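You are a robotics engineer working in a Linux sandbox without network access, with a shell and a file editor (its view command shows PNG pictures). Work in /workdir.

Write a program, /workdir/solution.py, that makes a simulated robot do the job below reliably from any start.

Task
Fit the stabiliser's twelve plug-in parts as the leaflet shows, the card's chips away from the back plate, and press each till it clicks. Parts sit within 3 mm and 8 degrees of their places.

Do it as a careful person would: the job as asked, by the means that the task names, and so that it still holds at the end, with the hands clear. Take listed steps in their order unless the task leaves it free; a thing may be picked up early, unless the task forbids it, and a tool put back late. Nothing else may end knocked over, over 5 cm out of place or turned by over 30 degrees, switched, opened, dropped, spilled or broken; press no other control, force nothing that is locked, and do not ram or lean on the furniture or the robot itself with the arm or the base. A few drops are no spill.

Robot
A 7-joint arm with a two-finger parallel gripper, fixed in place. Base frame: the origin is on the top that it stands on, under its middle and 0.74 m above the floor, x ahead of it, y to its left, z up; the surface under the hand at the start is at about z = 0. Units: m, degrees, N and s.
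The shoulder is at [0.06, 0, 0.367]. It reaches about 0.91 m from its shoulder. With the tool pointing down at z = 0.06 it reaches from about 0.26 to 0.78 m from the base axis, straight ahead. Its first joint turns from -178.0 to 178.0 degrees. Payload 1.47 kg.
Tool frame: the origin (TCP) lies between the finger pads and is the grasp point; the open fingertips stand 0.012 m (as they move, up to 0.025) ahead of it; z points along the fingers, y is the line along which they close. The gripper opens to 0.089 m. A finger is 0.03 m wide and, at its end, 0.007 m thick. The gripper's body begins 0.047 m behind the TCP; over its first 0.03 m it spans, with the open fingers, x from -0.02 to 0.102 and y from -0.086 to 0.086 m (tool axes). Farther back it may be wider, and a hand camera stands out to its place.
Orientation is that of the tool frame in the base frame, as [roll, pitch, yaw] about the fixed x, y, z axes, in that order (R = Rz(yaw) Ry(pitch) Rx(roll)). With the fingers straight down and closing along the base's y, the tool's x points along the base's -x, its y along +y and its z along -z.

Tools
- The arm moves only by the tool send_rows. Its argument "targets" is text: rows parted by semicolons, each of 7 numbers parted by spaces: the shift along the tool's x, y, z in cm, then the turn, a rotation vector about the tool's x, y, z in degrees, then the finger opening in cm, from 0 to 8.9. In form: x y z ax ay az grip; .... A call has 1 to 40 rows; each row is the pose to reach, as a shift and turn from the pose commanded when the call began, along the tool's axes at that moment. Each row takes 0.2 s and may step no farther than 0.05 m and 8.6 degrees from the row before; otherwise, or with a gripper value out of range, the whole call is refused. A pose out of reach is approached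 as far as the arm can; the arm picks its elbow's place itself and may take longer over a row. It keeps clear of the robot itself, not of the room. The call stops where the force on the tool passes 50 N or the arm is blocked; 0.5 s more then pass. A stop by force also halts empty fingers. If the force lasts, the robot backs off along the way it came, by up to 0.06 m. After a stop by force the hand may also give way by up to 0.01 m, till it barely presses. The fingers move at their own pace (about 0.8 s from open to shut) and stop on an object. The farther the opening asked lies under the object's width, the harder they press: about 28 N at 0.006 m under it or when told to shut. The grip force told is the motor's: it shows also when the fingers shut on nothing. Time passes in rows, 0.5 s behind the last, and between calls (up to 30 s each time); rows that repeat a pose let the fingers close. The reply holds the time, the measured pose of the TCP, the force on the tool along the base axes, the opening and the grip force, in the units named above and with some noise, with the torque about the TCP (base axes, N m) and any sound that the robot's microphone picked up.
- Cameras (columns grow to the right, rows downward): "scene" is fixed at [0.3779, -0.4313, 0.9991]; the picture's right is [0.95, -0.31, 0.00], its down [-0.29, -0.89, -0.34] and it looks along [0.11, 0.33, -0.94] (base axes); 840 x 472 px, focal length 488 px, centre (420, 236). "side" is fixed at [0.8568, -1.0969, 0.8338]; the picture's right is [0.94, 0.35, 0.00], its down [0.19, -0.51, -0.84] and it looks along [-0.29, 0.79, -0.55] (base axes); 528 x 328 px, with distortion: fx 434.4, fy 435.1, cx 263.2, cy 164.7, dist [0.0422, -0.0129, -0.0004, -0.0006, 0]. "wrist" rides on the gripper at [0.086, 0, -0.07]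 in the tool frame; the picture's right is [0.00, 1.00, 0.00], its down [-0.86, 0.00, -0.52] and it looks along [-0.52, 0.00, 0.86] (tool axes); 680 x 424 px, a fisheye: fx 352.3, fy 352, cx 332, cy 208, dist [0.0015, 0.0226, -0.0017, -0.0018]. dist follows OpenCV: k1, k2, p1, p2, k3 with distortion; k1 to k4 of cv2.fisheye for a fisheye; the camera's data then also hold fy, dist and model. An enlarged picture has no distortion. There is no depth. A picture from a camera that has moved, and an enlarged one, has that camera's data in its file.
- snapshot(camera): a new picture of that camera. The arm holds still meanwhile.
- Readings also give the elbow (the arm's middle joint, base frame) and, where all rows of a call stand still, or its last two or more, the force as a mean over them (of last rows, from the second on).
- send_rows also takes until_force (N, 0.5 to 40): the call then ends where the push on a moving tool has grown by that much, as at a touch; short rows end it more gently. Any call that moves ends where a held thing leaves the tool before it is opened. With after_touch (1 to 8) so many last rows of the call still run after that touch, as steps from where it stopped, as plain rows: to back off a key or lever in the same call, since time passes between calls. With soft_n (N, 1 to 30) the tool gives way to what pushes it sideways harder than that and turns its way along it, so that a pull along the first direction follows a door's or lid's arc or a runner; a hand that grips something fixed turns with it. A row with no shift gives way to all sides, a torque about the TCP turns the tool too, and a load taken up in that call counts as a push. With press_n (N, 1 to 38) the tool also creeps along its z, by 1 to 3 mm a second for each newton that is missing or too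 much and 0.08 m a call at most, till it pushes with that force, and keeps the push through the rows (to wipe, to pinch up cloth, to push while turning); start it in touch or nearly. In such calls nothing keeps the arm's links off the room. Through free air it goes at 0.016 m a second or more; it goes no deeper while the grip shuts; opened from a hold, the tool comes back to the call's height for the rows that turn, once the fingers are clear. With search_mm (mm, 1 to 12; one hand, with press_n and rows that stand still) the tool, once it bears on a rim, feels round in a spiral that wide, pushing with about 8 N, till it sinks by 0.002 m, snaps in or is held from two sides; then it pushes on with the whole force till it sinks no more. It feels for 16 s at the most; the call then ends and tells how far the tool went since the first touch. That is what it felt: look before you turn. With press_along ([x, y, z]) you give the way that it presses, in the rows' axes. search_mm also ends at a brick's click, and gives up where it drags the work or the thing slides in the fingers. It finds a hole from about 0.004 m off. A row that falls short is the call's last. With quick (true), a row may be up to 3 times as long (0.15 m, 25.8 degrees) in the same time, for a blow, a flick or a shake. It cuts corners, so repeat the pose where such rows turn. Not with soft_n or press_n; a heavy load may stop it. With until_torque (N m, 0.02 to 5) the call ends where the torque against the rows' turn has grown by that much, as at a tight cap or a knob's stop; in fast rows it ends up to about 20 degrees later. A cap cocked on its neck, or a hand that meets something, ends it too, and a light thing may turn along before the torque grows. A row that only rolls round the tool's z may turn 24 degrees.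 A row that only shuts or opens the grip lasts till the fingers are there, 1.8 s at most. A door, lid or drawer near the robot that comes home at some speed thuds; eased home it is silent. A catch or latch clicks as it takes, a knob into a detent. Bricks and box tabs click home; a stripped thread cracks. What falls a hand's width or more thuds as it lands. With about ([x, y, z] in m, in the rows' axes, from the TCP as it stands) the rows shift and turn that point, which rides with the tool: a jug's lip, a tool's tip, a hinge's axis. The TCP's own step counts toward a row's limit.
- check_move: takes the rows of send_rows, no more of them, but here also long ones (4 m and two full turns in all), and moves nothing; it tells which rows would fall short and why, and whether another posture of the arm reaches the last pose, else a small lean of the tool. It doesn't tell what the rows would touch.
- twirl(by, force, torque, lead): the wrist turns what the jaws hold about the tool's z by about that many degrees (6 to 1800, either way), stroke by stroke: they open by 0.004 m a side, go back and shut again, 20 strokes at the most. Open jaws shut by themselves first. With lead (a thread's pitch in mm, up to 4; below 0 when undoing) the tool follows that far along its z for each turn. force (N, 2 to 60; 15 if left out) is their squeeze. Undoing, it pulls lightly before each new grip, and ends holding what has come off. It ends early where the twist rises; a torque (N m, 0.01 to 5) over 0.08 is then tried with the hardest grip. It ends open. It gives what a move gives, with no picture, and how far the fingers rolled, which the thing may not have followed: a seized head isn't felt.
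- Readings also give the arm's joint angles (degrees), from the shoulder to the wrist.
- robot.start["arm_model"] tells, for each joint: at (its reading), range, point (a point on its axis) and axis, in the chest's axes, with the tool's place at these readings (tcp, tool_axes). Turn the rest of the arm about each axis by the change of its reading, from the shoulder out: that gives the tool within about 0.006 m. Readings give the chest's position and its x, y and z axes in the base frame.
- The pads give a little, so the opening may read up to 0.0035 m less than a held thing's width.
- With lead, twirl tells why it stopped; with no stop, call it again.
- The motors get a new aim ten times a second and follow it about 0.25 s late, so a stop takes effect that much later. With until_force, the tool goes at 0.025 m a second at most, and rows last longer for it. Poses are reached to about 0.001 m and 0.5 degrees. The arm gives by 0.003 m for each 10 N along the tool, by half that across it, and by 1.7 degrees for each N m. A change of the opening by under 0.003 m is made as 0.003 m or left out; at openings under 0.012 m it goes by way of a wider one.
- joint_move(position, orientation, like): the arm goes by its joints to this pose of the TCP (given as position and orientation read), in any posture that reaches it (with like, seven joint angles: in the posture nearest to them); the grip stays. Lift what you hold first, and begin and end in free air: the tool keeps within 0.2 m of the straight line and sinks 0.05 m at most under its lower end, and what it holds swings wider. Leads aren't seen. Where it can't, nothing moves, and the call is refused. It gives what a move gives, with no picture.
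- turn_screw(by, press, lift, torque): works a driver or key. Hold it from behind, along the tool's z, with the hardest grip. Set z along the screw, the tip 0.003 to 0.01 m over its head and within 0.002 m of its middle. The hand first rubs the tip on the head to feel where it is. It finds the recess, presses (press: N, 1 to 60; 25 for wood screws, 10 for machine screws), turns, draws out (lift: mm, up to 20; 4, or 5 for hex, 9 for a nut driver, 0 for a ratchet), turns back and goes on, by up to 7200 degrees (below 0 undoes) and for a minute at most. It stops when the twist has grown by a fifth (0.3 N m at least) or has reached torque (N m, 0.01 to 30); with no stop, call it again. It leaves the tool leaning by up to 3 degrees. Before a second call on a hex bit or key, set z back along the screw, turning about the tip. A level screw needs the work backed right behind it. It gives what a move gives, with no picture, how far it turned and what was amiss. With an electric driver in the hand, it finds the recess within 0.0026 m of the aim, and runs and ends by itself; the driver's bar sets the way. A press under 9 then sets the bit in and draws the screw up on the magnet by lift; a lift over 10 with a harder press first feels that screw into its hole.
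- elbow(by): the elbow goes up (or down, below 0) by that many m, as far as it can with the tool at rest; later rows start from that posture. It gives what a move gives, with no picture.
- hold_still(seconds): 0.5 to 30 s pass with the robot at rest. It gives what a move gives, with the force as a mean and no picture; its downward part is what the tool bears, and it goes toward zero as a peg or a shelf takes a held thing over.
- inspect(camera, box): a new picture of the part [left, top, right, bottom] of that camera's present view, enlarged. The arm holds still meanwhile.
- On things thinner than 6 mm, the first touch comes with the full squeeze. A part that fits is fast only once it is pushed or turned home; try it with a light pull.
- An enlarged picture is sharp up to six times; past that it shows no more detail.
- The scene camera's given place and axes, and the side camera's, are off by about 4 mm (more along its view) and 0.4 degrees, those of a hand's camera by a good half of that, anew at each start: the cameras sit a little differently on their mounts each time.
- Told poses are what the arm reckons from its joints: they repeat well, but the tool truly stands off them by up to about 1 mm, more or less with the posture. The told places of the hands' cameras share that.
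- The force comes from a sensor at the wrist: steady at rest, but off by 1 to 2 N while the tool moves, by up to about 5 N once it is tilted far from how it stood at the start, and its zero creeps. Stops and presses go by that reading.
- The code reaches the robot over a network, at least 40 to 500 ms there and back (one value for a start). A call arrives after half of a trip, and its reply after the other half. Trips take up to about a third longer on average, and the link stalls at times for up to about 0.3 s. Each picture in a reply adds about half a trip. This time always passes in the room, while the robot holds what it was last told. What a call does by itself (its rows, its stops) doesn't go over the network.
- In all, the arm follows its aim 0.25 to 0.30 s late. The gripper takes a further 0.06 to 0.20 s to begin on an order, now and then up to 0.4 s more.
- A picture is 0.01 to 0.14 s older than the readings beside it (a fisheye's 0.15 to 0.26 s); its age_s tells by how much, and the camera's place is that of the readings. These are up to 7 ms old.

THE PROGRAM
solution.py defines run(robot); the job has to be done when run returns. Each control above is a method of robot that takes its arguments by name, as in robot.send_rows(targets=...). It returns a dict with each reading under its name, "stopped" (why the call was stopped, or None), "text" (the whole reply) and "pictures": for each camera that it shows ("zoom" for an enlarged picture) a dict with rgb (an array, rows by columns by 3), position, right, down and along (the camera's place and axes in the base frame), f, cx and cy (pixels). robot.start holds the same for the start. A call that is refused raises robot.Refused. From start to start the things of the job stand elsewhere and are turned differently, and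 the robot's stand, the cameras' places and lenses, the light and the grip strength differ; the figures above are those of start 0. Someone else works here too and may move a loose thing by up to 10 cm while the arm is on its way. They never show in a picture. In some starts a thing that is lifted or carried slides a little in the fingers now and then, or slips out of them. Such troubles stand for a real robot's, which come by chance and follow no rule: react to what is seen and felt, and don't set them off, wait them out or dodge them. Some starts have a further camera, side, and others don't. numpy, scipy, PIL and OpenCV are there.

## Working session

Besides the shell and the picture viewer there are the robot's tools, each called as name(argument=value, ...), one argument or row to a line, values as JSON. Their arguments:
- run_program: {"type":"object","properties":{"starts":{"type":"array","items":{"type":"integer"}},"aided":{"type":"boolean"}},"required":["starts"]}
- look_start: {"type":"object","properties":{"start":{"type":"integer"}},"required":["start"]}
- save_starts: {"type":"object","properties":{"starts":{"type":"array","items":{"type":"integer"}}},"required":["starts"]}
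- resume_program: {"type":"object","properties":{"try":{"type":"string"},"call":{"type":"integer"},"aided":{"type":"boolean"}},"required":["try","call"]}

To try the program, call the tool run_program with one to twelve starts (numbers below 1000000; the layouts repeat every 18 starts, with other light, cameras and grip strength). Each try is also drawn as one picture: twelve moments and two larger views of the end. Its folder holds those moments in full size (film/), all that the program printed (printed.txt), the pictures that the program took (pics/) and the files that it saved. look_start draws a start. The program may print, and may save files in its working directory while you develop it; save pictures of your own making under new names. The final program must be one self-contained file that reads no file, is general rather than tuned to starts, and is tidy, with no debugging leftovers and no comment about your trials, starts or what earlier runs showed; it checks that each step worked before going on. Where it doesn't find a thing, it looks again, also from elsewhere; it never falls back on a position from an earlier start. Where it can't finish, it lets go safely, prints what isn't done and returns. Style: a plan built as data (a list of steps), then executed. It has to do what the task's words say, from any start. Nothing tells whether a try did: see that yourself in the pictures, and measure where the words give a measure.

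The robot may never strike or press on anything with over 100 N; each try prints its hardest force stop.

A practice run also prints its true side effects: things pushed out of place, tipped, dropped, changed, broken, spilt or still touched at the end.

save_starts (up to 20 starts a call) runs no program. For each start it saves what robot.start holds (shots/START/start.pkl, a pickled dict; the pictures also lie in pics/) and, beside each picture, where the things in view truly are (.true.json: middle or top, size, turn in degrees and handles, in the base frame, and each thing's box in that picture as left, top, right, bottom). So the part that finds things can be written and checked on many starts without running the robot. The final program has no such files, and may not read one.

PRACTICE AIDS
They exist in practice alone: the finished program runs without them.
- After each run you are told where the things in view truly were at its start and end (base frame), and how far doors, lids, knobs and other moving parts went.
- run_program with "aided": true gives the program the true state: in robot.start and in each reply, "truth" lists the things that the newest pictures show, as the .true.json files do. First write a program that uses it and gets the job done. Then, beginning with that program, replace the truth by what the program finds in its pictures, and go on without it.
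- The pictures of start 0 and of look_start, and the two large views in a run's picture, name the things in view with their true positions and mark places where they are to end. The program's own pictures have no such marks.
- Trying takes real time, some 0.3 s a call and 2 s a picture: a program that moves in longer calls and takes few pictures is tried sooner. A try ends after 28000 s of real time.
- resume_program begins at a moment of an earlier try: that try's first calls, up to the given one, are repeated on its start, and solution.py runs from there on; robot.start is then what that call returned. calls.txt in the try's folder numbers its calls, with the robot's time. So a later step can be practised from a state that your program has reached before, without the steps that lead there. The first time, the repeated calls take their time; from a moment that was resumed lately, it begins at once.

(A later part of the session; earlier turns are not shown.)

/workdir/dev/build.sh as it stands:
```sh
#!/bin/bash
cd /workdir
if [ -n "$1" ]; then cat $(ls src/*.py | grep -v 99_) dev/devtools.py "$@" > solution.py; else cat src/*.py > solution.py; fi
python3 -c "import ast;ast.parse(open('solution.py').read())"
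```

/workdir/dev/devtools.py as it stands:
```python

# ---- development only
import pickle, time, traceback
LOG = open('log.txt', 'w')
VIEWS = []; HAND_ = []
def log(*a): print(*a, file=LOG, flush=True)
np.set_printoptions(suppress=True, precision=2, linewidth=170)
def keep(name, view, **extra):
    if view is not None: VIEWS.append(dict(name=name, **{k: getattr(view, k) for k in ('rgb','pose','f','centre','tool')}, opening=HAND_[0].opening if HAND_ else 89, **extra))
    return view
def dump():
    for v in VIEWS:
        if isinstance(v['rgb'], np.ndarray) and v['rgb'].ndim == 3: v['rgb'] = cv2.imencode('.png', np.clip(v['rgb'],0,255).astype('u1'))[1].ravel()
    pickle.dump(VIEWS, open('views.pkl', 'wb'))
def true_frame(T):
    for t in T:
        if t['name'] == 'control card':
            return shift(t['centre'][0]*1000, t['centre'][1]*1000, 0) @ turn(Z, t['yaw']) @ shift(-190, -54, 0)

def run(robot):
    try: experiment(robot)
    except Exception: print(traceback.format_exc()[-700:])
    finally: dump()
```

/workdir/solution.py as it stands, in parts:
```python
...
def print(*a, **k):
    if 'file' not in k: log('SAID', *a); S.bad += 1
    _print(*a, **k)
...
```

```bash
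cd /workdir; sed -n '/^ 167\|^ 16[0-9] \|^ 15[5-9] /p' runs/047_start216/log.txt | cut -c1-200; sed -n '160,170p' runs/047_start216/spy.txt | cut -c1-240; echo; sed -n '/^ 1[67][0-9] \|^ 18[0-9] \|^ 19[0-9] \|^ 20[0-9] /p' runs/047_start215/log.txt | cut -c1-200;  sed -n '174,184p' runs/047_start215/spy.txt | cut -c1-240
```

```text
 155  seated True 0.96 [ 0.3 -0.3 -1.2 -0.5 -0.3  0.1] 
 155 BLACK RELAY real 260
 162  study True ['0.95/1.09/0.84', '0.87/1.02/0.86'] at [-203.3  129.    21.9] up [-10   0   0] 
 162  move upright cost 8.5 w 28 16 16 lean 50 -40 tip [-11.1   0.   17.1]
 165  glance 0.95 [-0.3  0.3 -0.2]
 167 SAID black relay: the fingers met something on their way down
 169 BLACK RELAY real 276
160 send_rows 11 {} t=343.7 p=[489.  150.  116.3] F=[0.6, -0.2, -0.2] w=88.8/0.1    q=[ 24  17  -4 138 -35  18 -97]
161 hold_still  {'seconds': 0.5} t=345.1 p=[489.  149.9 116.2] F=[0.6, -0.2, -0.2] w=88.8/0.0    q=[ 24  17  -4 138 -35  18 -97]
162 inspect {'camera': 'wrist', 'box': [269, 77, 404, 192]}
163 send_rows 15 {} t=352.4 p=[490.3 134.4  94.1] F=[0.4, 0.0, -0.3] w=44.0/0.0    q=[ -25   36   24  122   47   49 -144]
164 hold_still  {'seconds': 0.5} t=353.8 p=[490.3 134.4  94. ] F=[0.5, 0.1, -0.1] w=44.0/0.1    q=[ -25   36   24  122   47   49 -144]
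165 inspect {'camera': 'wrist', 'box': [267, 226, 396, 352]}
166 send_rows 2 {} t=355.8 p=[489.5 135.1  78.6] F=[0.4, -0.3, 0.0] w=44.0/0.0    q=[ -25   39   24  122   47   48 -145]
167 send_rows 8 {'until_force': 5} t=358.6 p=[489.6 134.5  50.3] F=[0.4, 0.2, 0.6] w=44.0/0.1  stopped in row 8: the force on the tool changed by as much as was asked  q=[ -24   44   24  120   47   45 -147]
168 send_rows 2 {} t=360.1 p=[489.6 134.5  50.3] F=[0.4, 0.1, 0.3] w=50.0/0.0    q=[ -24   44   24  120   47   45 -147]
169 send_rows 6 {} t=362.2 p=[488.6 134.7 109.7] F=[0.4, 0.0, -0.1] w=50.0/0.2    q=[ -26   34   25  124   47   50 -142]
170 send_rows 10 {} t=365.3 p=[502.9 124.8 109.8] F=[0.5, 0.0, 0.0] w=88.8/0.1    q=[   8   22    7  130    1   30 -106]

 160  socket [-0.4  0.6 -0.3 -0.  -0.  -0. ]
 165    *  F=[-0.4, -0.3, 1.4] w=20.8/27.9 snap sank [0.0, -0.0004, -0.0059]
 165  release; off seat [-0.2  0.3 -0.5] [-0.4 -0.3  1.4]
 169  seated True 0.93 [-0.1 -0.7 -1.7 -0.8  0.1  0.3] 
 169 ORANGE RELAY real 285
 175  study True ['0.95/1.08/0.74', '0.86/1.00/0.68'] at [-272.3   29.6   22.2] up [-10   0   0] 
 175  move upright cost 6.5 w 28 16 16 lean -25 65 tip [ 0.   0.  22.5]
 178  glance 0.69 [-1.   0.2  0. ]
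 182 SAID orange relay: the fingers did not close on it
 184 ORANGE RELAY real 301
 191  study False ['0.07/0.10/-1.00', '0.07/0.10/-1.00'] at [-273.3   29.8   22.2] up [-10   0   0] 
 200  survey; missing []
 207  study True ['0.96/1.09/0.51', '0.88/1.01/0.49'] at [-197.7    1.6   21.5] up [-10   0   0] 
 207  move upright cost 7.3 w 28 10 16 lean -35 55 tip [-2.5  0.  24.2]
174 hold_still  {'seconds': 0.5} t=366.8 p=[119.7 351.  122.2] F=[0.2, -0.3, 0.4] w=88.4/0.1    q=[ 62  12  16 140   2  43  16]
175 inspect {'camera': 'wrist', 'box': [269, 76, 404, 191]}
176 send_rows 18 {} t=374.1 p=[104.4 357.1  89.5] F=[0.1, 0.3, 0.1] w=44.3/0.1    q=[ 73  18  19 142 -49  40 -36]
177 hold_still  {'seconds': 0.5} t=375.4 p=[104.6 357.2  89.6] F=[0.1, 0.3, 0.0] w=44.3/0.0    q=[ 73  18  19 142 -49  40 -36]
178 inspect {'camera': 'wrist', 'box': [258, 124, 415, 257]}
179 send_rows 2 {} t=376.9 p=[103.9 356.8  75.5] F=[0.1, 0.2, 0.0] w=44.3/0.1    q=[ 73  21  18 141 -51  40 -33]
180 send_rows 8 {'until_force': 5} t=379.3 p=[103.8 355.2  46.7] F=[-0.1, 0.1, -0.2] w=44.3/0.1    q=[ 75  26  16 139 -56  38 -28]
181 send_rows 4 {'until_force': 3} t=380.9 p=[103.  354.8  45.7] F=[0.0, 0.2, 0.0] w=44.3/0.1    q=[ 75  27  16 139 -56  38 -28]
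182 send_rows 2 {} t=382.6 p=[102.9 354.7  45.6] F=[0.1, 0.4, 0.1] w=0.0/21.6    q=[ 75  27  16 139 -57  38 -28]
183 send_rows 2 {} t=384.2 p=[102.9 354.8  45.6] F=[0.0, 0.3, 0.2] w=6.1/0.0    q=[ 75  27  16 139 -57  38 -28]
184 send_rows 7 {} t=386.4 p=[103.4 358.  109.1] F=[-0.2, 0.3, -0.3] w=6.1/0.1    q=[ 71  14  21 142 -45  43 -40]
```

```bash
cd /workdir; cat src/40_edges.py src/45_search.py src/50_room.py
```

```text
# --------------------------------------------------------------------------- fitting models to edges


@dataclass
class Edges:
    """Points on a body's edges as one view shows them, and what was found across each."""
    view: View
    points: np.ndarray          # in the body's frame
    pixels: np.ndarray
    normals: np.ndarray         # in the picture, pointing out of the body
    colours: np.ndarray         # on the inner side
    kinds: np.ndarray           # OUTLINE, CREASE or MARK
    scale: float = 1.0
    offsets: np.ndarray = None  # the places searched along the normals
    strength: np.ndarray = None


OUTLINE, CREASE, MARK = range(3)


def visible_edges(view, body, T, others=(), spacing=1.0):
    eye = apply(inv(T), view.eye)
    facing = (body.flanks * (eye - body.edges[:, :1])).sum(-1) > 0
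    sharp = (body.flanks[:, 0] * body.flanks[:, 1]).sum(-1) < 0.85
    lines = body.edges[(facing[:, 0] != facing[:, 1]) | (facing.all(1) & sharp)]
    plain = len(lines)
    lines = np.vstack([lines, np.reshape(body.marks, (-1, 2, 3))])
    lengths = np.linalg.norm(lines[:, 1] - lines[:, 0], axis=1)
    ends = np.cumsum(lengths)
    along = np.arange(spacing / 2, ends[-1], spacing)
    line = np.searchsorted(ends, along)
    direction = unit(lines[line, 1] - lines[line, 0])
    points = lines[line, 1] - direction * (ends[line] - along)[:, None]
    world = apply(T, points)
    pixels = view.project(world)
    tangent = view.project(apply(T, points + direction)) - pixels
    keep = view.shows(pixels, 4) & (view.scale(world) > 0) & (np.linalg.norm(tangent, axis=1) > 0.3 * view.scale(world))
    points, world, pixels, is_mark = points[keep], world[keep], pixels[keep], line[keep] >= plain
    normals = unit(tangent[keep]) @ [[0, 1], [-1, 0]]
    sides = cast(view, np.vstack([pixels - normals * .6, pixels + normals * .6]), [(body, T), *others])
    depth, colour, normal = (np.stack(np.split(a, 2), 1) for a in sides)
    distance = np.linalg.norm(world - view.eye, axis=1)
    gap = np.minimum(depth - distance[:, None], 1e4)
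    inner = np.abs(gap).argmin(1)
    rows = np.arange(len(points))
    slack = 1.3 + 3 / view.scale(world)
    keep = (np.abs(gap[rows, inner]) < slack) & (gap.min(1) > -slack)
    differs = colour[:, 0] != colour[:, 1]
    folds = (normal[:, 0] * normal[:, 1]).sum(1) < 0.85
    keep &= (differs | folds | is_mark) & np.isin(colour[rows, inner], body.colours)
    kinds = np.where(is_mark, MARK, np.where(differs, OUTLINE, CREASE))
    normals = normals * (1 - 2 * inner)[:, None]
    return Edges(view, points[keep], pixels[keep], normals[keep], colour[rows, inner][keep], kinds[keep])


def search_edges(edges, reach):
    """Fill in how much each place across the edges, up to `reach` pixels off, looks like one."""
    stride = max(1.0, reach / 24)
    count = int(reach / stride) + 4
    across = np.arange(-count, count + 1) * stride
    tangents = edges.normals @ [[0, 1], [-1, 0]]
    profile = 0
    for slide in (-2, -1, 0, 1, 2):
        at = (edges.pixels + tangents * slide * stride)[:, None] + edges.normals[:, None] * across[:, None]
        at = at.astype(np.float32)
        profile = profile + cv2.remap(edges.view.rgb, at[..., 0], at[..., 1], cv2.INTER_LINEAR,
                                      borderMode=cv2.BORDER_REPLICATE) / 5
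    slope = gaussian_filter1d(profile, 0.9, axis=1, order=1)
    slope /= gaussian_filter1d(profile, 2.5, axis=1) + 12
    bright = slope.mean(-1)
    step = np.sqrt(bright ** 2 + 3 * ((slope - bright[..., None]) ** 2).sum(-1))
    strength = np.minimum(step / 0.04, 1) * (1 + step)
    tints = tint(profile)
    for colour in set(edges.colours[edges.kinds == OUTLINE]):
        rows = (edges.colours == colour) & (edges.kinds == OUTLINE)
        like = likeness(tints[rows], colour)
        inside = np.roll(np.maximum(like, 0.75 * tinged(profile[rows], colour)), 3, 1)
        outside = np.roll(like, -3, 1)
        strength[rows] *= 0.3 + 0.7 * inside * (1 - 0.7 * outside)
    before, after = np.roll(step, 1, 1), np.roll(step, -1, 1)
    peak = (step >= before) & (step > after)
    fine = (after - before) / (2 * np.maximum(2 * step - before - after, 1e-9))
    edges.offsets = (across + np.clip(fine, -.5, .5) * stride)[:, 3:-3]
    edges.strength = np.where(peak, strength, 0)[:, 3:-3]
    return edges


def match(edges, pixels, sigma):
    """For edge points now at `pixels`: the way to the likeliest edge along the normal, and its merit."""
    misses = edges.offsets - ((pixels - edges.pixels) * edges.normals).sum(1)[:, None]
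    merit = edges.strength * np.exp(-(misses / sigma) ** 2 / 2)
    best = merit.argmax(1)
    rows = np.arange(len(best))
    return misses[rows, best], merit[rows, best]


def adjust(sets, project, spreads, reach, start=None):
    """Parameters (with the given prior spreads) that bring the edge sets onto what was found.

    project(x, i) gives the pixels of set i; reach is the search range in mm.
    """
    x = np.zeros(len(spreads)) if start is None else start.copy()
    scales = [e.scale for e in sets]
    base = [project(x, i) for i in range(len(sets))]
    slopes = [np.stack([((project(x + dx, i) - base[i]) * e.normals).sum(1) * 10
                        for dx in np.eye(len(x)) / 10], 1) for i, e in enumerate(sets)]
    for share in (.7, .5, .35, .25, .18, .13, .1, .1):
        H, g = np.diag(1 / np.square(spreads)), -x / np.square(spreads)
        for i, e in enumerate(sets):
            sigma = max(reach * share * scales[i], 1.2)
            miss, merit = match(e, project(x, i), sigma)
            weight = merit * np.where(e.kinds == OUTLINE, 1, 0.3) / (sigma ** 2 + miss ** 2)
            H += slopes[i].T * weight @ slopes[i]
            g += slopes[i].T @ (weight * miss)
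        x += np.linalg.solve(H, g)
    return x


def read_edges(view, body, T, others, reach, spacing=1.0):
    edges = visible_edges(view, body, T, others(view), spacing)
    if len(edges.points) < 6:
        return None
    edges.scale = np.median(view.scale(apply(T, edges.points)))
    return search_edges(edges, reach * edges.scale + 1)


def agreement(sets, T, weight=lambda edges: np.where(edges.kinds == OUTLINE, 1, 0.08)):
    """From 0 to 1, the share of the body's edges, as weighted, that the pictures bear out."""
    shown, total = 0, 3
    for e in sets:
        merits = match(e, e.view.project(apply(T, e.points)), max(0.25 * e.scale, 1.2))[1]
        shown += (np.minimum(merits / 0.7, 1) * weight(e)).sum()
        total += weight(e).sum()
    return shown / total


def fit(views, body, T, others, freedom, spreads, reaches=(3, 1)):
    """The pose of a body that suits the views, and how well it does.

    freedom(T, x) is the pose that the parameters x make of T.
    """
    first, x, sets = T, np.zeros(len(spreads)), []
    for reach in reaches:
        spacing = max(1.0, body.radius / 25)
        sets = [e for e in (read_edges(v, body, T, others, reach, spacing) for v in views) if e]
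        if not sets:
            return T, 0.0, sets
        x = adjust(sets, lambda x, i: sets[i].view.project(apply(freedom(first, x), sets[i].points)),
                   spreads, reach, x)
        T = freedom(first, x)
    return T, agreement(sets, T), sets


def about(body, frame=np.eye(4)):
    """Freedom to shift along the frame's axes and to turn about the body's middle."""
    def freedom(T, x):
        pivot = pose(frame[:3, :3], apply(T, body.middle))
        return pivot @ twist(x) @ inv(pivot) @ T
    return freedom


# --------------------------------------------------------------------------- finding the chassis

PLAN_TINTS = {"green": (-0.15, 0.5), "mat": (0, 0.14), "wood": (0.4, 0.05), "": (0.4, 0.05),
              "yellow": (0.7, 0.4), "brass": (0.5, 0.2)}


def sample(image, pixels):
    pixels = np.asarray(pixels, np.float32)
    return cv2.remap(image, pixels[..., 0], pixels[..., 1], cv2.INTER_LINEAR, borderMode=cv2.BORDER_REPLICATE)


def level_grid(x, y, z, cell):
    x, y = np.meshgrid(np.arange(*x, cell), np.arange(*y, cell))
    return np.stack([x, y, np.full(x.shape, z)], -1)


def smoothed(view, point, size):
    """The picture, blurred by `size` mm at the point's distance."""
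    return cv2.GaussianBlur(view.rgb, (0, 0), max(size * view.scale(point), 0.3))


def match_chassis(view, guess, extent, yaws, cell):
    """The chassis pose within `extent` of a guess whose plan best matches the picture's colours."""
    x, y = (-370, 370), (-200, 200)
    if view.tool is not None:
        x, y = (-140, 140), (-115, 40)
    grid = level_grid(x, y, 20, cell)
    above = View(None, shift(z=5000) @ DOWN, 1000, np.zeros(2))
    colours = cast(above, above.project(grid).reshape(-1, 2), [(body, np.eye(4)) for body in SCENERY])[1]
    plan = np.array([PLAN_TINTS.get(c, (0, 0)) for c in colours], np.float32).reshape(*grid.shape[:2], 2)
    tints = tint(smoothed(view, guess[:3, 3], cell / 2))
    grid = level_grid(np.add(x, (-extent, extent)), np.add(y, (-extent, extent)), 20, cell)
    found = []
    for yaw in yaws:
        pixels = view.project(apply(guess @ turn(Z, yaw), grid))
        seen = np.where(view.shows(pixels)[..., None], sample(tints, pixels), tints.mean((0, 1)))
        scores = cv2.matchTemplate(seen + np.float32(1e-2) * np.sin(grid[..., :2], dtype=np.float32),
                                   plan, cv2.TM_CCOEFF_NORMED)
        _, best, _, place = cv2.minMaxLoc(scores)
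        found.append((best, guess @ turn(Z, yaw) @ shift(*(np.multiply(place, cell) - extent))))
    return max(found, key=lambda pair: pair[0])


def colour_gains(views, things):
    """Gains for red, green and blue that give the mat its proper colour and brightness."""
    found = []
    for view in views:
        height, width = view.rgb.shape[:2]
        pixels = level_grid((4, width - 4), (4, height - 4), 0, 9)[..., :2].reshape(-1, 2)
        on_mat = pixels[cast(view, pixels, things(view))[1] == "mat"].astype(int)
        found.append(cv2.blur(view.rgb, (5, 5))[on_mat[:, 1], on_mat[:, 0]])
    logs = np.log(np.vstack(found) + 4.0)
    mat = np.exp(np.median(logs - logs[:, 1:2], axis=0) + np.percentile(logs[:, 1], 65))
    return (MAT_COLOUR + 4) / mat


def balanced(rgb, gains):
    """The picture under the gains; overexposed places stay white."""
    return np.minimum(rgb * gains, 255 * gains.min()).astype(np.float32)


def fit_mount(views, chassis, told_mount):
    """The chassis pose and the wrist camera's error that together suit views of the circuit board."""
    stray = [0.3, 0.3, 0.3, 0.05, 0.05, 0.05]      # of each view on its own
    spreads = np.r_[10, 10, 0.3, 0.05, 0.05, 2, [2.5] * 3, [0.35] * 3, stray * len(views)]
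    matches = [match_chassis(view, chassis, 12, (-1, 0, 1), 1.5)[1] for view in views]
    x = np.concatenate([np.zeros(12)] + [untwist(inv(chassis) @ T) for T in matches])

    def board(x, i):
        return chassis @ twist(x[:6]) @ twist(x[12 + 6 * i:18 + 6 * i])

    def seen(x, i):
        return replace(views[i], pose=views[i].tool @ told_mount @ twist(x[6:12]))

    for reach in (5, 3.5, 2, 1):
        sets = [read_edges(seen(x, i), CIRCUIT_BOARD, board(x, i), lambda view: [(FRAME, chassis)], reach, 1.5)
                for i in range(len(views))]
        if not all(sets):
            raise Trouble("the circuit board is not in the wrist camera's pictures")
        x = adjust(sets, lambda x, i: seen(x, i).project(apply(board(x, i), sets[i].points)), spreads, reach, x)
    fits = [agreement([replace(e, view=seen(x, i))], board(x, i)) for i, e in enumerate(sets)]
    return chassis @ twist(x[:6]), twist(x[6:12]), min(fits)


# --------------------------------------------------------------------------- clearance


def cloud(body, spacing):
    """Points that cover the faces and edges of a body."""
    lines = [np.linspace(a, b, int(np.linalg.norm(b - a) / spacing) + 2) for a, b in body.edges]
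    points = np.vstack([*lines, body.surface(spacing * 1.5)[0]])
    return points[np.unique(np.round(points / spacing * 1.5), axis=0, return_index=True)[1]]


@functools.lru_cache(None)
def gripper_clouds(narrow, wide):
    """The gripper's pads, finely, and the rest of it, coarsely."""
    pads, links = fingers(narrow, wide)
    return cloud(pads, 2.5), np.vstack([cloud(links, 10), cloud(HAND, 12)])


def place_all(poses, points):
    return points.astype(np.float32) @ poses[:, :3, :3].transpose(0, 2, 1).astype(np.float32) \
        + poses[:, None, :3, 3].astype(np.float32)


class Room:
    """The height of whatever stands at each square millimetre around the chassis."""
    CORNER, SIZE = np.array([-700, -500]), np.array([1400, 950])

    def __init__(self, chassis, things, heights=None):
        self.chassis, self.widened = chassis, {}
        self.heights = np.zeros(self.SIZE, np.float32) if heights is None else heights.copy()
        for body, T in things:
            for solid in body.solids:
                self.draw(solid.moved(shift(*-self.CORNER) @ inv(chassis) @ T))

    def plus(self, things):
        return Room(self.chassis, things, self.heights)

    def draw(self, solid):
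        low = np.clip(np.floor(solid.points[:, :2].min(0)), 0, self.SIZE - 1).astype(int)
        high = np.clip(np.ceil(solid.points[:, :2].max(0)), 0, self.SIZE - 1).astype(int) + 1
        x, y = np.mgrid[low[0]:high[0], low[1]:high[1]]
        inside = np.zeros(x.shape, np.uint8)
        corners = np.round(solid.points[:, 1::-1] - low[::-1]).astype(np.int32)
        cv2.fillConvexPoly(inside, cv2.convexHull(corners), 1)
        top = np.full(x.shape, solid.points[:, 2].max())
        for a, b, c, d in solid.planes[solid.planes[:, 2] > 0.3]:
            top = np.minimum(top, -(a * x + b * y + d) / c)
        self.heights[x, y] = np.maximum(self.heights[x, y], top * inside)

    def headroom(self, points, margin):
        """Height of points over all that lies within `margin` of them sideways."""
        if margin not in self.widened:
            disc = cv2.getStructuringElement(cv2.MORPH_ELLIPSE if 1 < margin < 8 else cv2.MORPH_RECT,
                                             (2 * margin + 1,) * 2)
            self.widened[margin] = cv2.dilate(self.heights, disc)
        back = inv(self.chassis).astype(np.float32)
        local = points @ back[:3, :3].T + back[:3, 3]
        cell = np.clip(np.rint(local[..., :2]).astype(np.int32) - self.CORNER, 0, self.SIZE - 1)
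        return local[..., 2] - self.widened[margin][cell[..., 0], cell[..., 1]]

    def gap(self, tools, openings, margin=1, stride=1):
        """How far the gripper could sink from each pose, keeping `margin` from things beside it."""
        pads, rest = (points[::stride] for points in gripper_clouds(*map(round, openings)))
        gaps = [np.minimum(self.headroom(place_all(some, pads), margin).min(1),
                           self.headroom(place_all(some, rest), margin + 7).min(1) - 3)
                for some in np.array_split(tools, len(tools) // 500 + 1)]
        return np.concatenate(gaps)

    def way_out(self, point):
        """How far it is into the open from a shift of the point, at its height; narrow places count for more."""
        grid = point + level_grid((-150, 151), (-150, 151), 0, 2)
        toll = 2 + sum(np.float32(dear) * (self.headroom(grid, margin) < 0) for margin, dear in ((3, 60), (7, 6)))
        left = np.float32(1e4) * (self.headroom(grid, 24) < 0)
        for _ in range(120):
            left = np.minimum(left, cv2.erode(left, np.ones((3, 3))) + toll)
        return lambda step: left.flat[np.linalg.norm(grid - point - step, axis=-1).argmin()]

    def arm_gap(self, arm, joints):
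        return self.headroom(arm.balls(joints), ARM_RADIUS).min(1) - ARM_RADIUS
```

```bash
cd /workdir; cat src/55_finding.py
```

```text
# --------------------------------------------------------------------------- finding a part

RESTS = np.array([np.eye(4), turn(X, 180), turn(X, 90), turn(X, -90), turn(Y, 90), turn(Y, -90)])


class Backdrop:
    """A grid of pixels, and what is known to show there."""

    def __init__(self, view, pixels, places, things, cell):
        found = cast(view, pixels.reshape(-1, 2), things)
        self.distance, self.known = (a.reshape(pixels.shape[:2]) for a in found[:2])
        self.open = view.shows(pixels) & (self.distance > np.linalg.norm(places - view.eye, axis=-1) - 30)
        self.rgb = sample(smoothed(view, np.reshape(places, (-1, 3)).mean(0), 0.6 * cell), pixels)

    def evidence(self, colour):
        """From -1 to 1, how much each pixel speaks for an unknown thing of that colour."""
        darkest, brightest = GREYS[colour][2:] if colour in GREYS else (0, 999)
        light = self.rgb.mean(-1)
        most = np.clip(np.minimum(light - darkest, brightest - light) / 25 + 0.6, 0, 1)
        most[self.known == "mixed"] *= 0.4
        alike = np.isin(self.known, [colour, *LOOK_ALIKES.get(colour, [])])
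        most[cv2.dilate(alike.astype(np.uint8), np.ones((3, 3))) > 0] = -0.05
        glare = np.clip((light - 150) / 25, 0, 1) * (1 - likeness(tint(self.rgb), "wood"))     # it hides any colour
        like = np.max([likeness(tint(self.rgb), colour), 0.55 * tinged(self.rgb, colour), 0.48 * glare], 0)
        return np.minimum(2 * like - 1, most) * self.open


def likely_places(part, backdrops, grid, taken, count=5):
    """Where a plan of the bench best shows a patch of the part's colour and size.

    taken: places, each with a radius, that do not come into question.
    """
    speaks = sum(b.evidence(part.colour) for b in backdrops) / np.maximum(sum(b.open for b in backdrops), 1)
    speaks = np.maximum(speaks, -0.1)
    cell = np.linalg.norm(grid[0, 1] - grid[0, 0])
    size = np.sqrt(part.body.area) / cell
    score = cv2.GaussianBlur(speaks, (0, 0), size / 4) - cv2.GaussianBlur(speaks, (0, 0), size)
    for place, radius in taken:
        score[np.linalg.norm((grid - place)[..., :2], axis=-1) < radius] = 0
    places = []
    while len(places) < count and score.max() > 0.1:
        places.append(grid[np.unravel_index(score.argmax(), score.shape)])
        score[np.linalg.norm(grid - places[-1], axis=-1) < max(part.body.radius, 20)] = 0
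    return places


def telling(colours, rise):
    """How much the colour of faces counts, by their normals' rise: glossy sides mirror what they stand on."""
    return np.where(np.isin(colours, ("white", "black")), np.clip(rise, 0.15, 1), 1)


class Silhouettes:
    """Scores poses of a body by how much of its colours they cover in some views of a place."""

    def __init__(self, body, views, near, things):
        self.body, self.maps, self.sharp = body, [], []
        cell = max(body.radius / 25, 0.7)
        self.points, self.normals, colours, self.areas = body.surface(3 * cell)
        self.names, self.layers = np.unique(colours, return_inverse=True)
        for view in views:
            step = cell * view.scale(near)
            corner = view.project(near) - 60 * step
            pixels = corner + step * level_grid((0, 121), (0, 121), 0, 1)[..., :2]
            backdrop = Backdrop(view, pixels, near, things(view), cell)
            layers = np.array([backdrop.evidence(name) for name in self.names])
            free = np.where(backdrop.open, backdrop.distance, 0)
            self.sharp.append((view, pixels.reshape(-1, 2), layers.reshape(len(layers), -1), free.ravel()))
            layers = np.maximum(layers, np.minimum(layers.max(0), -0.2))    # one colour may hide another
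            layers = np.array([cv2.GaussianBlur(layer, (0, 0), 1.2) for layer in layers])
            self.maps.append((view, corner, step, layers, free))

    def covered(self, poses):
        """For each pose, the area that speaks for it less the area that speaks against it."""
        world, gain = place_all(poses, self.points), 0
        for view, corner, step, layers, free in self.maps:
            sight = unit(view.eye - place_all(poses, self.body.middle[None])) @ poses[:, :3, :3]
            shown = np.maximum(sight[:, 0] @ self.normals.T, 0) * self.areas
            cell = np.clip(np.rint((view.project(world) - corner) / step), 0, 120).astype(int)
            shown *= np.linalg.norm(world - view.eye, axis=-1) < free[cell[..., 1], cell[..., 0]] + 2
            shown *= telling(self.names[self.layers], poses[:, 2, :3] @ self.normals.T)
            gain += (layers[self.layers, cell[..., 1], cell[..., 0]] * shown).sum(1)
        return gain

    def covers(self, T):
        """From -1 to 1, how well the colours in each view that shows it bear the pose out."""
        shares = []
        for view, pixels, layers, free in self.sharp:
            distance, colours, normals = cast(view, pixels, [(self.body, T)])
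            shown = np.flatnonzero(distance < free + 1)
            if len(shown) > 0.3 * np.isfinite(distance).sum():
                shares.append(np.average(layers[np.searchsorted(self.names, colours[shown]), shown],
                                         weights=telling(colours[shown], normals[shown, 2])))
        return shares or [-1]

    def climb(self, poses, axes, steps):
        """Each pose moved, about and along the given ones of the six axes, to cover the most."""
        moves = np.vstack([np.zeros(6), np.eye(6)[axes], -np.eye(6)[axes]])
        for step in steps:
            sizes = np.repeat([step, step * 60 / self.body.radius], 3)
            middles = np.array([shift(*m) for m in place_all(poses, self.body.middle[None])[:, 0]])
            trials = middles[:, None] @ np.array([twist(m * sizes) for m in moves]) @ (inv(middles) @ poses)[:, None]
            gains = self.covered(trials.reshape(-1, 4, 4)).reshape(len(poses), -1)
            poses = trials[np.arange(len(poses)), gains.argmax(1)]
        return poses


def distinct(part, poses, angle, count=999):
    """The first of the poses that are turned at least that far from one another."""
    kept = []
    for T in poses:
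        if len(kept) < count and all(part.angle(T, other) > angle for other in kept):
            kept.append(T)
    return np.array(kept)


@functools.lru_cache(None)
def attitudes(part, tumbled):
    """The ways a part may lie: flat on a side or, if tumbled, anyhow."""
    if tumbled:
        return distinct(part, map(pose, Rotation.random(500, random_state=0).as_matrix()), 24)
    return distinct(part, [turn(Z, yaw) @ rest for rest in RESTS for yaw in range(0, 360, 30)], 10)


@dataclass
class Sighting:
    pose: np.ndarray
    outline: float = 0.0    # the share of its outline that shows
    merit: float = 0.0      # that, with its inner edges and how likely it is to lie so
    covers: tuple = (0,)    # how well the colours in each view bear it out

    @property
    def cover(self):
        """The worst view decides, unless the outline is clear: glare may have spoilt that view."""
        return np.mean(self.covers) if self.outline > 0.7 else min(self.covers)


LYING = (4, 4, 0.7, 0.6, 0.6, 10)       # how far a fit may stray: shifts, then turns
SLIGHTLY = (2, 2, 0.7, 1.5, 1.5, 2)
ANYHOW = (4, 4, 4, 10, 10, 10)


def refine(part, views, T, things, spreads, reaches=(3, 2, 1)):
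    """A pose fitted to the edges in the views."""
    T, outline, sets = fit(views, part.body, T, things, about(part.body), spreads, reaches)
    inner = agreement(sets, T, lambda e: e.kinds == CREASE) / 3 + agreement(sets, T, lambda e: e.kinds == MARK)
    return Sighting(T, outline, outline + inner / 2 + 0.04 * max(T[2, 2], 0))


def identify(part, views, near, bench):
    """The likeliest pose of a loose part near a place."""
    body = part.body
    things = functools.partial(bench.in_sight, without=part)
    silhouettes = Silhouettes(body, views, near, things)
    core = silhouettes.points - 1.5 * silhouettes.normals

    def sighted(T, spreads, **options):
        sighting = refine(part, views, T, things, spreads, **options)
        return replace(sighting, covers=silhouettes.covers(sighting.pose))

    def settled(T, spreads, doubt=0.0, **options):
        sighting = sighted(T, spreads, **options)
        sunk = -np.percentile(bench.floor.headroom(apply(sighting.pose, core), 0), 5)
        return replace(sighting, merit=sighting.merit - doubt - np.clip(0.05 * sunk, 0, 0.3))

    def likeliest(sightings):
        return max(sightings, key=lambda s: s.merit + s.cover / 2)

    def middles(poses):
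        return place_all(poses, body.middle[None])[:, 0]

    def laid(poses):
        poses[:, 2, 3] += bench.ground(middles(poses)) - place_all(poses, body.points)[..., 2].min(1)
        return poses

    def perched(poses):
        poses[:, 2, 3] -= bench.floor.headroom(place_all(poses, core), 0).min(1) - 1.5
        return poses

    def best(poses, angle, count):
        gains = silhouettes.covered(poses)
        order = np.argsort(-gains)
        return distinct(part, poses[order[:max((gains > 0.6 * gains.max()).sum(), 1)]], angle, count)

    def roughly(tumbled, lower=laid):
        poses = attitudes(part, tumbled).copy()
        poses[:, :2, 3] = near[:2] - middles(poses)[:, :2]
        poses = silhouettes.climb(lower(poses), [0, 1, 5], (4, 4, 3, 2))
        return silhouettes.climb(lower(poses), [0, 1, 5], (3, 2, 2, 1, 1, .6, .6))

    def nested(T):
        sighting = sighted(T, SLIGHTLY)
        sighting.pose[2, 3] = T[2, 3]
        return replace(sighting, merit=sighting.merit + 0.1)

    def plugged(T):
        sighting = sighted(T, (1, 1, 2, 3, 3, 2))
        return replace(sighting, merit=sighting.merit + 0.1 * (part.angle(T, sighting.pose) < 4))

    def nearby(poses):
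        return [T for T in (bench.chassis @ T for T in poses) if np.hypot(*(T[:2, 3] - near[:2])) < 25]

    found = [nested(T) for T in nearby(part.nests)]
    found += [plugged(T) for T in nearby(shift(z=z) @ part.seat for z in np.arange(0, part.travel + 1, 3.5))]
    found += [settled(T, LYING) for T in best(roughly(False), 30, 6)]
    if bench.floor.headroom(near * [1, 1, 0], 12) < -BOARD_TOP - 2:      # it may lie on top of what stands there
        found += [settled(T, ANYHOW, 0.08) for T in best(roughly(False, perched), 30, 4)]
    if part.pose is not None:
        found.append(settled(part.pose, LYING if np.abs(part.pose[2, :3]).max() > 0.99 else ANYHOW))
    choice = likeliest(found)
    stereo = np.ptp([view.eye for view in views], axis=0).max() > 30
    if stereo and choice.outline < 0.8:
        poses = np.vstack([best(roughly(True), 15, 20), [choice.pose]])
        poses = silhouettes.climb(poses, list(range(6)), (3, 3, 2, 2, 1.5, 1.5, 1, 1, 1, .6, .6, .6))
        choice = likeliest([choice] + [settled(T, ANYHOW, 0.08) for T in best(poses, 25, 6)])
    if stereo and choice.outline < 0.6:     # among things of its own colour, only the edges show how it is turned
        poses = (about(body)(choice.pose, [0, 0, 0, 0, 0, yaw]) for yaw in range(0, 360, 15))
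        found = [settled(T, (8, 8, 2, 2, 2, 10), reaches=(7, 5, 3, 2, 1)) for T in distinct(part, poses, 10)]
        choice = likeliest([choice] + found)
    if stereo and body is CARD and choice.pose[2, 2] < 0.95:    # only the colours tell its faces apart
        faces = (choice.pose, choice.pose @ turn(Z, 180))
        choice = settled(max(faces, key=lambda T: np.mean(silhouettes.covers(T))), ANYHOW)
    if body is COVER and choice.pose[2, 2] < -0.3:      # it looks the same either way up, and is too flat to tip over
        choice.pose = choice.pose @ shift(*2 * body.middle) @ turn(X, 180)
    return choice


def between_pads(part, view, held, things):
    """Where a held part is in the tool's frame: it may have slid down between the pads."""
    sight = apply(held, part.body.middle) - apply(inv(view.tool), view.eye)
    facing = view.tool @ turn(Y, np.degrees(np.arctan2(sight[0], sight[2])))

    def attempt(slide):
        guess = shift(z=-slide) @ view.tool @ held
        T, _, sets = fit([view], part.body, guess, things, about(part.body, facing),
                         (1, 0.3, 0.03, 0.3, 1, 0.3), (2, 1))
        agreed = agreement(sets, T, lambda e: e.normals[:, 1] ** 2 * np.where(e.kinds == CREASE, 0.5, 1))
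        trust = 0.5 if agreed > 0.35 else 0
        return agreed - 0.15 * (slide > 0) - np.abs(T - guess)[:3, 3].max() / 20, \
            inv(view.tool) @ guess @ twist(trust * untwist(inv(guess) @ T))

    return max(map(attempt, range(0, 14, 2)), key=lambda found: found[0])[1]
```

```bash
cd /workdir; cat src/80_grasps.py
```

```text
# --------------------------------------------------------------------------- choosing a grasp

HOVER = 45      # how far over a grasp the tool comes and goes
SHORT = 5       # how far over its seat a part may be let go, to be pressed home with the fingertips


@functools.lru_cache(None)
def grasps(part, axis, width):
    """Tool poses, in the part's frame, that close on it along an axis, and how poor each hold is."""
    points, normals, _, areas = part.body.surface(1.2)
    along = points[:, axis] - (width / 2 if axis == 2 else 0)
    face = (np.abs(along + width / 2) < 0.35) & (normals[:, axis] < -0.9)
    proud = np.abs(along) > width / 2 + 0.5
    middle = np.array([0, 0, width / 2 if axis == 2 else np.average(points[face, 2], weights=areas[face])])
    closing = (turn(Z, 90), np.eye(4), turn(X, 90))[axis]
    side, depth = (a.reshape(-1, 1) for a in np.meshgrid(np.arange(-20, 21, 4), np.arange(-14, 20)))

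    def under_pad(local, margin):
        across, behind = np.abs(local[:, 0] - side), depth - local[:, 2]
        return (across < PAD_WIDTH / 2 + margin) & (behind > -margin) & (behind < PAD_LENGTH + margin)

    tools, costs = [], []
    for yaw, lean in itertools.product((0, 180), range(-180, 180, 5)):
        frame = shift(*middle) @ closing @ turn(Z, yaw) @ turn(Y, lean) @ DOWN
        local = apply(inv(frame), points)
        touched = under_pad(local[face], -0.2 if axis in part.shallow else -1) * areas[face]
        share = np.minimum(touched.sum(1) / min(areas[face].sum(), 160), 1)
        patch = touched @ points[face] / np.maximum(touched.sum(1, keepdims=True), 1e-9)
        off_middle = np.linalg.norm(np.delete(patch - middle, axis, 1), axis=1)
        cost = 2.5 * (1 - share) + 30 * np.maximum(0.25 - share, 0) + off_middle / 12
        cost += np.abs(side[:, 0]) / 16 + np.maximum(depth[:, 0] - 10, 0) / 10
        if part.axis not in (None, axis) and abs(frame[part.axis, 2]) < 0.7:
            cost += 2 * np.maximum(1 - depth[:, 0], 0)      # pads short of its middle squeeze a round part out
        for i in np.flatnonzero((share > 0.08) & ~under_pad(local[proud], 5).any(1)):
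            tools.append(frame @ shift(side[i, 0], 0, depth[i, 0] - tip(width)))
            costs.append(cost[i])
    return np.array(tools), np.array(costs)


@dataclass
class Move:
    """One way of taking a part from where it lies to somewhere else."""
    cost: float
    width: float
    spin: np.ndarray        # the part's pose is first turned by this
    grasp: np.ndarray       # the tool in the part's frame
    target: np.ndarray      # the part's pose at the end
    take_opening: float
    leave_opening: float
    kind: str = ""


class Planner:
    """Picks the next move for a part: into its socket if a grasp allows that, else a step towards it."""
    SPACINGS = ((16, 3, 0.0), (10, 2, 0.5), (6, 1, 1.3))    # opening to spare, margin beside it, cost

    def __init__(self, arm, bench):
        self.arm, self.bench = arm, bench
        self.last_move = None
        self.shunned = []       # tool poses that have led to trouble

    @staticmethod
    def plausible(tools, width):
        """Which tool poses keep the gripper off a bare table."""
        rise = tools[..., 2, :]
        lowest = rise[..., 3] + tip(width) * rise[..., 2] - PAD_WIDTH / 2 * np.abs(rise[..., 0])
        return (np.abs(rise[..., 1]) < 0.6) & (rise[..., 0] > -0.67) & (rise[..., 2] < -0.35) & (lowest > 0)

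    def strain(self, tools, room):
        """How awkward it is for the arm to come down to each pose (inf: impossible)."""
        arm, hovers = self.arm, shift(z=HOVER) @ tools
        kinds = np.round(tools[:, :3] * [20, 20, 20, 0.02]).reshape(len(tools), -1)
        _, first, kind = np.unique(kinds, axis=0, return_index=True, return_inverse=True)
        kind, (above, strain) = kind.ravel(), arm.solve(hovers[first])
        below, reached = arm.follow(tools[first], above, rounds=6)
        strain = np.where(reached & (room.arm_gap(arm, below) > 10), strain, np.inf)[kind]
        stretched = np.flatnonzero(np.minimum(above, below)[kind, 3] < 75)
        if len(stretched):  # near the end of its reach, one pose cannot stand for those like it
            above, up = arm.follow(hovers[stretched], above[kind[stretched]], rounds=6)
            below, down = arm.follow(tools[stretched], below[kind[stretched]], rounds=6)
            possible = up & down & (np.minimum(above, below)[:, 3] > LEAST_ELBOW + 1.5)
            strain[stretched] = np.where(possible & (room.arm_gap(arm, below) > 10), arm.strain(above), np.inf)
        return strain

    def distrust(self, tools):
        """The price of poses like those that have led to trouble."""
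        return 1.5 * sum((np.linalg.norm(tools[:, :3, 3] - other[:3, 3], axis=1) < 15)
                         & ((tools[:, :3, :3] * other[:3, :3]).sum((1, 2)) > 2.9) for other in self.shunned)

    def rate(self, poses, tools, width, room, extras=0.0):
        """For each grasp: its least cost among the part's poses, that pose's index and the opening."""
        placings = (poses[:, None] @ tools).reshape(-1, 4, 4)
        cost, opening = np.full(len(placings), np.inf), np.zeros(len(placings))
        left = np.flatnonzero(self.plausible(placings, width))
        for spare, margin, price in self.SPACINGS:
            if len(left):
                gap = room.gap(placings[left], (width, width + spare), margin, stride=15)
                if (gap > 0.7).any():
                    gap[gap > 0.7] = room.gap(placings[left[gap > 0.7]], (width, width + spare), margin)
                price = np.where(gap > 0.7, price + 0.4 * np.maximum(3 - gap, 0), np.inf)
                better = price < cost[left]
                cost[left[better]], opening[left[better]] = price[better], width + spare
                left = left[gap < 2]
        free = np.flatnonzero(np.isfinite(cost))
        if len(free):
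            cost[free] += self.strain(placings[free], room) / 2
        cost += self.distrust(placings)
        cost, opening = cost.reshape(len(poses), -1) + np.reshape(extras, (-1, 1)), opening.reshape(len(poses), -1)
        which = cost.argmin(0)
        return cost.min(0), which, opening[which, np.arange(len(tools))]

    def best(self, part, start, targets, room, bound, extras=0.0, lean_limit=180, shallow=True):
        """The cheapest move from the start to any of the targets, if there is one below the bound."""
        choice, extras = None, np.broadcast_to(extras, len(targets))
        for axis, width in (part.widths | part.shallow if shallow else part.widths).items():
            tools, cost = grasps(part, axis, width)
            starts = levelled(part, start) @ part.spins
            starts, level = starts[most_level(starts, axis)], np.abs(targets[:, 2, axis]) < 0.05
            if axis == part.axis:   # rolling it comes to the same as leaning the tool
                starts, level = starts[:1], level & (np.abs(targets[:, 2, 2]) > 0.999)
            if not level.any():
                continue
            ends, least = targets[level], extras[level].min()
            at_end = ends[:, None] @ tools
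            lean = np.degrees(np.arccos(np.clip(-at_end[..., 2, 2], -1, 1))).min(0)
            cost = cost + lean / min(lean_limit, 90)
            use = self.plausible(starts[:, None] @ tools, width).any(0) & self.plausible(at_end, width).any(0)
            order = np.flatnonzero(use & (lean < lean_limit))
            order = order[np.argsort(cost[order])]
            for batch in np.array_split(order, len(order) // 100 + 1):
                if not len(batch) or cost[batch[0]] + least + 0.3 > bound:
                    break
                take, spin, take_opening = self.rate(starts, tools[batch], width, room)
                total = cost[batch] + take
                hopeful = np.flatnonzero(total + least < bound)
                if len(hopeful):
                    leave, end, leave_opening = self.rate(ends, tools[batch[hopeful]], width, room, extras[level])
                    k = (total[hopeful] + leave).argmin()
                    i = hopeful[k]
                    if total[i] + leave[k] < bound:
                        bound = total[i] + leave[k]
                        choice = Move(bound, width, inv(start) @ starts[spin[i]], tools[batch[i]],
                                      ends[end[k]], take_opening[i], leave_opening[k])
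        return choice

    def work_spot(self, part):
        """A free place on the table in front of the job board, at a handy reach."""
        spots = np.array([self.bench.at(x, y, 0) for x in range(-240, 241, 40) for y in (-250, -290)])
        cost = np.abs(np.linalg.norm(spots, axis=1) - 500)
        for other in self.bench.parts:
            if other is not part and other.pose is not None:
                cost += 10 * np.maximum(120 - np.linalg.norm(spots - other.place, axis=1), 0)
        return spots[cost.argmin()]

    def set_down(self, part, attitudes):
        """Poses of the part at the work spot; the attitudes' x points away from the robot."""
        spot = self.work_spot(part)
        poses = shift(*spot) @ turn(Z, heading(spot)) @ np.array(attitudes)
        poses[:, :2, 3] += spot[:2] - place_all(poses, part.body.middle[None])[:, 0, :2]
        poses[:, 2, 3] -= place_all(poses, part.body.points)[..., 2].min(1)
        return poses

    def perches(self, part, room):
        """Poses of a flat part, the same side up, across a nest: there its edges stand free."""
        flat = turn(X, np.copysign(90, part.pose[2, 1])) @ shift(*-part.body.middle)
        poses = np.array([self.bench.chassis @ shift(*perch) @ turn(Z, yaw) @ flat
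                          for perch in PERCHES for yaw in range(0, 360, 45)])
        poses[:, 2, 3] -= room.headroom(place_all(poses, cloud(part.body, 2)), 0).min(1)
        return poses

    def learn(self, failed):
        """Take note that a move has failed, at the given tool pose if that may be to blame."""
        self.last_move = None
        if failed is not None:
            self.shunned.append(failed)

    def next_move(self, part):
        room = self.bench.room(part)
        seats = self.bench.chassis @ part.seat @ part.spins
        short = shift(z=SHORT) @ seats
        choice = None

        def consider(kind, targets, detour, **options):
            nonlocal choice
            detour += 6 * (kind != "seat" and self.last_move in ((part, kind), (part, "upright")))
            move = self.best(part, part.pose, targets, room, (choice.cost if choice else 40) - detour, **options)
            if move:
                choice = replace(move, cost=move.cost + detour, kind=kind)

        def onward(poses, targets, bound, **options):
            moves = (self.best(part, T, targets, room, bound, **options) for T in poses)
            return [move.cost if move else bound + 4 for move in moves]

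        def all_round(rests):
            return self.set_down(part, [turn(Z, yaw) @ rest for rest in rests for yaw in range(0, 360, 30)])

        def poor():
            return not choice or choice.cost > 12.5

        consider("seat", seats, 0, lean_limit=12, shallow=False)
        consider("seat", short, 2.5, lean_limit=12, shallow=False)
        if part.shallow:
            consider("seat", short, 7, lean_limit=45)
        if part.body is CARD:       # it cannot stand on the table
            if poor():
                perches = self.perches(part, room)
                consider("lying", perches, 8, extras=onward(perches, short, 8, lean_limit=45))
        else:
            upright = all_round([np.eye(4)])
            consider("upright", upright, 5)
            consider("upright", all_round(tipped(part.body, np.eye(4))), 7.5)
            if poor():
                for rest in distinct(part, [turn(Y, -90) @ turn(Z, roll) for roll in (0, 90, 180, 270)], 15):
                    extras = onward(all_round([rest]), upright, 6)
                    consider("lying", all_round([rest]), 10, extras=extras)
                    consider("lying", all_round(tipped(part.body, rest)), 12.5, extras=extras * 4)
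            if not choice:
                consider("moved", all_round([turn(X, 180)]), 15)
        self.last_move = choice and (part, choice.kind)
        return choice

    def nudge(self, part):
        """The shut fingertips' pose beside a hemmed-in part, and the shift that pushes it towards the open."""
        room = self.bench.room(part)
        points, low = apply(part.pose, cloud(part.body, 1.5)), part.place - 3 * Z
        top, way_out = points[:, 2].max() - part.place[2], room.way_out(low)
        flanks, pushes = ((0, PAD_WIDTH / 2, 7), (90, 7, PAD_WIDTH / 2)), []
        for way in range(0, 360, 15):
            frame = shift(*part.place) @ turn(Z, way)
            steps, local = np.arange(0, 46, 3)[:, None] * frame[:3, 0], apply(inv(frame), points)
            slides, left = room.headroom(low + steps, 3) >= min(room.headroom(low, 3), 0), list(map(way_out, steps))
            for (yaw, ahead, aside), side, rise in itertools.product(flanks, (0, -0.5, 0.5, -1, 1), (0, 0.25, 0.65)):
                met = local[(np.abs(local[:, 1] - side * aside) < aside + 1) & (local[:, 2] > rise * top - 1), 0]
                tool = frame @ shift(met.min(initial=0) - ahead - 2, side * aside, rise * top + tip(0))
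                tool = tool @ turn(Z, yaw) @ DOWN
                free = room.gap(np.array([shift(*step) @ tool for step in steps]), (0, 0), 2, stride=3) > 0.7
                for i in np.flatnonzero(np.logical_and.accumulate(free & slides))[3:]:
                    cost = left[i - 1] / 10 + abs(side) + 2 * rise + i / 30
                    pushes += [(cost, tool @ turn(Z, roll), steps[i]) for roll in (0, 180)]
        if pushes:
            costs, tools, steps = map(np.array, zip(*pushes))
            costs += self.strain(tools, room) / 2 + 3 * self.distrust(tools)
            if np.isfinite(costs.min()):
                return tools[costs.argmin()], steps[costs.argmin()]
        raise Trouble("the fingers cannot get at it")


def tipped(body, rest):
    """Four attitudes, each tipped a little, from which a body falls back to the given one."""
    points = apply(rest, body.points - body.middle)
    foot = points[points[:, 2] < points[:, 2].min() + 0.3]
    return [turn(np.cross(Z, way), min(0.4 * np.degrees(np.arctan2((foot @ way).max(), -foot[0, 2])), 20)) @ rest
            for way in (X, -X, Y, -Y)]


def levelled(part, T):
    """A part's pose; a round one is rolled so that its y is level."""
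    if part.axis is None or abs(T[2, part.axis]) > 0.95:
        return T
    rolls = T @ np.array([turn(np.eye(3)[part.axis], roll) for roll in np.arange(0, 180, 0.25)])
    return rolls[np.abs(rolls[:, 2, 1]).argmin()]


def most_level(poses, axis):
    """In which of the poses the axis is nearest to level."""
    slopes = np.abs(poses[:, 2, axis])
    return slopes < slopes.min() + 0.05
```

```bash
cd /workdir; rm -rf /tmp/src_047; cp -r src /tmp/src_047; dev/build.sh; wc solution.py; md5sum solution.py; grep -n "open(\|pickle\|import os\|truth" solution.py; python3 - <<'E'
import ast,re
src=open('/workdir/solution.py').read()
t=ast.parse(src)
names=set()
for n in ast.walk(t):
    if isinstance(n,(ast.FunctionDef,ast.ClassDef)): names.add(n.name)
for n in t.body:
    if isinstance(n,ast.Assign):
        for x in ast.walk(n.targets[0]):
            if isinstance(x,ast.Name): names.add(x.id)
print([n for n in names if len(re.findall(r'\b'+n+r'\b',src))<2])
E
```

```text
  2209  13039 109419 solution.py
ae66bdd6d562a90f8e591ecfb73506d5  solution.py
['run']
```

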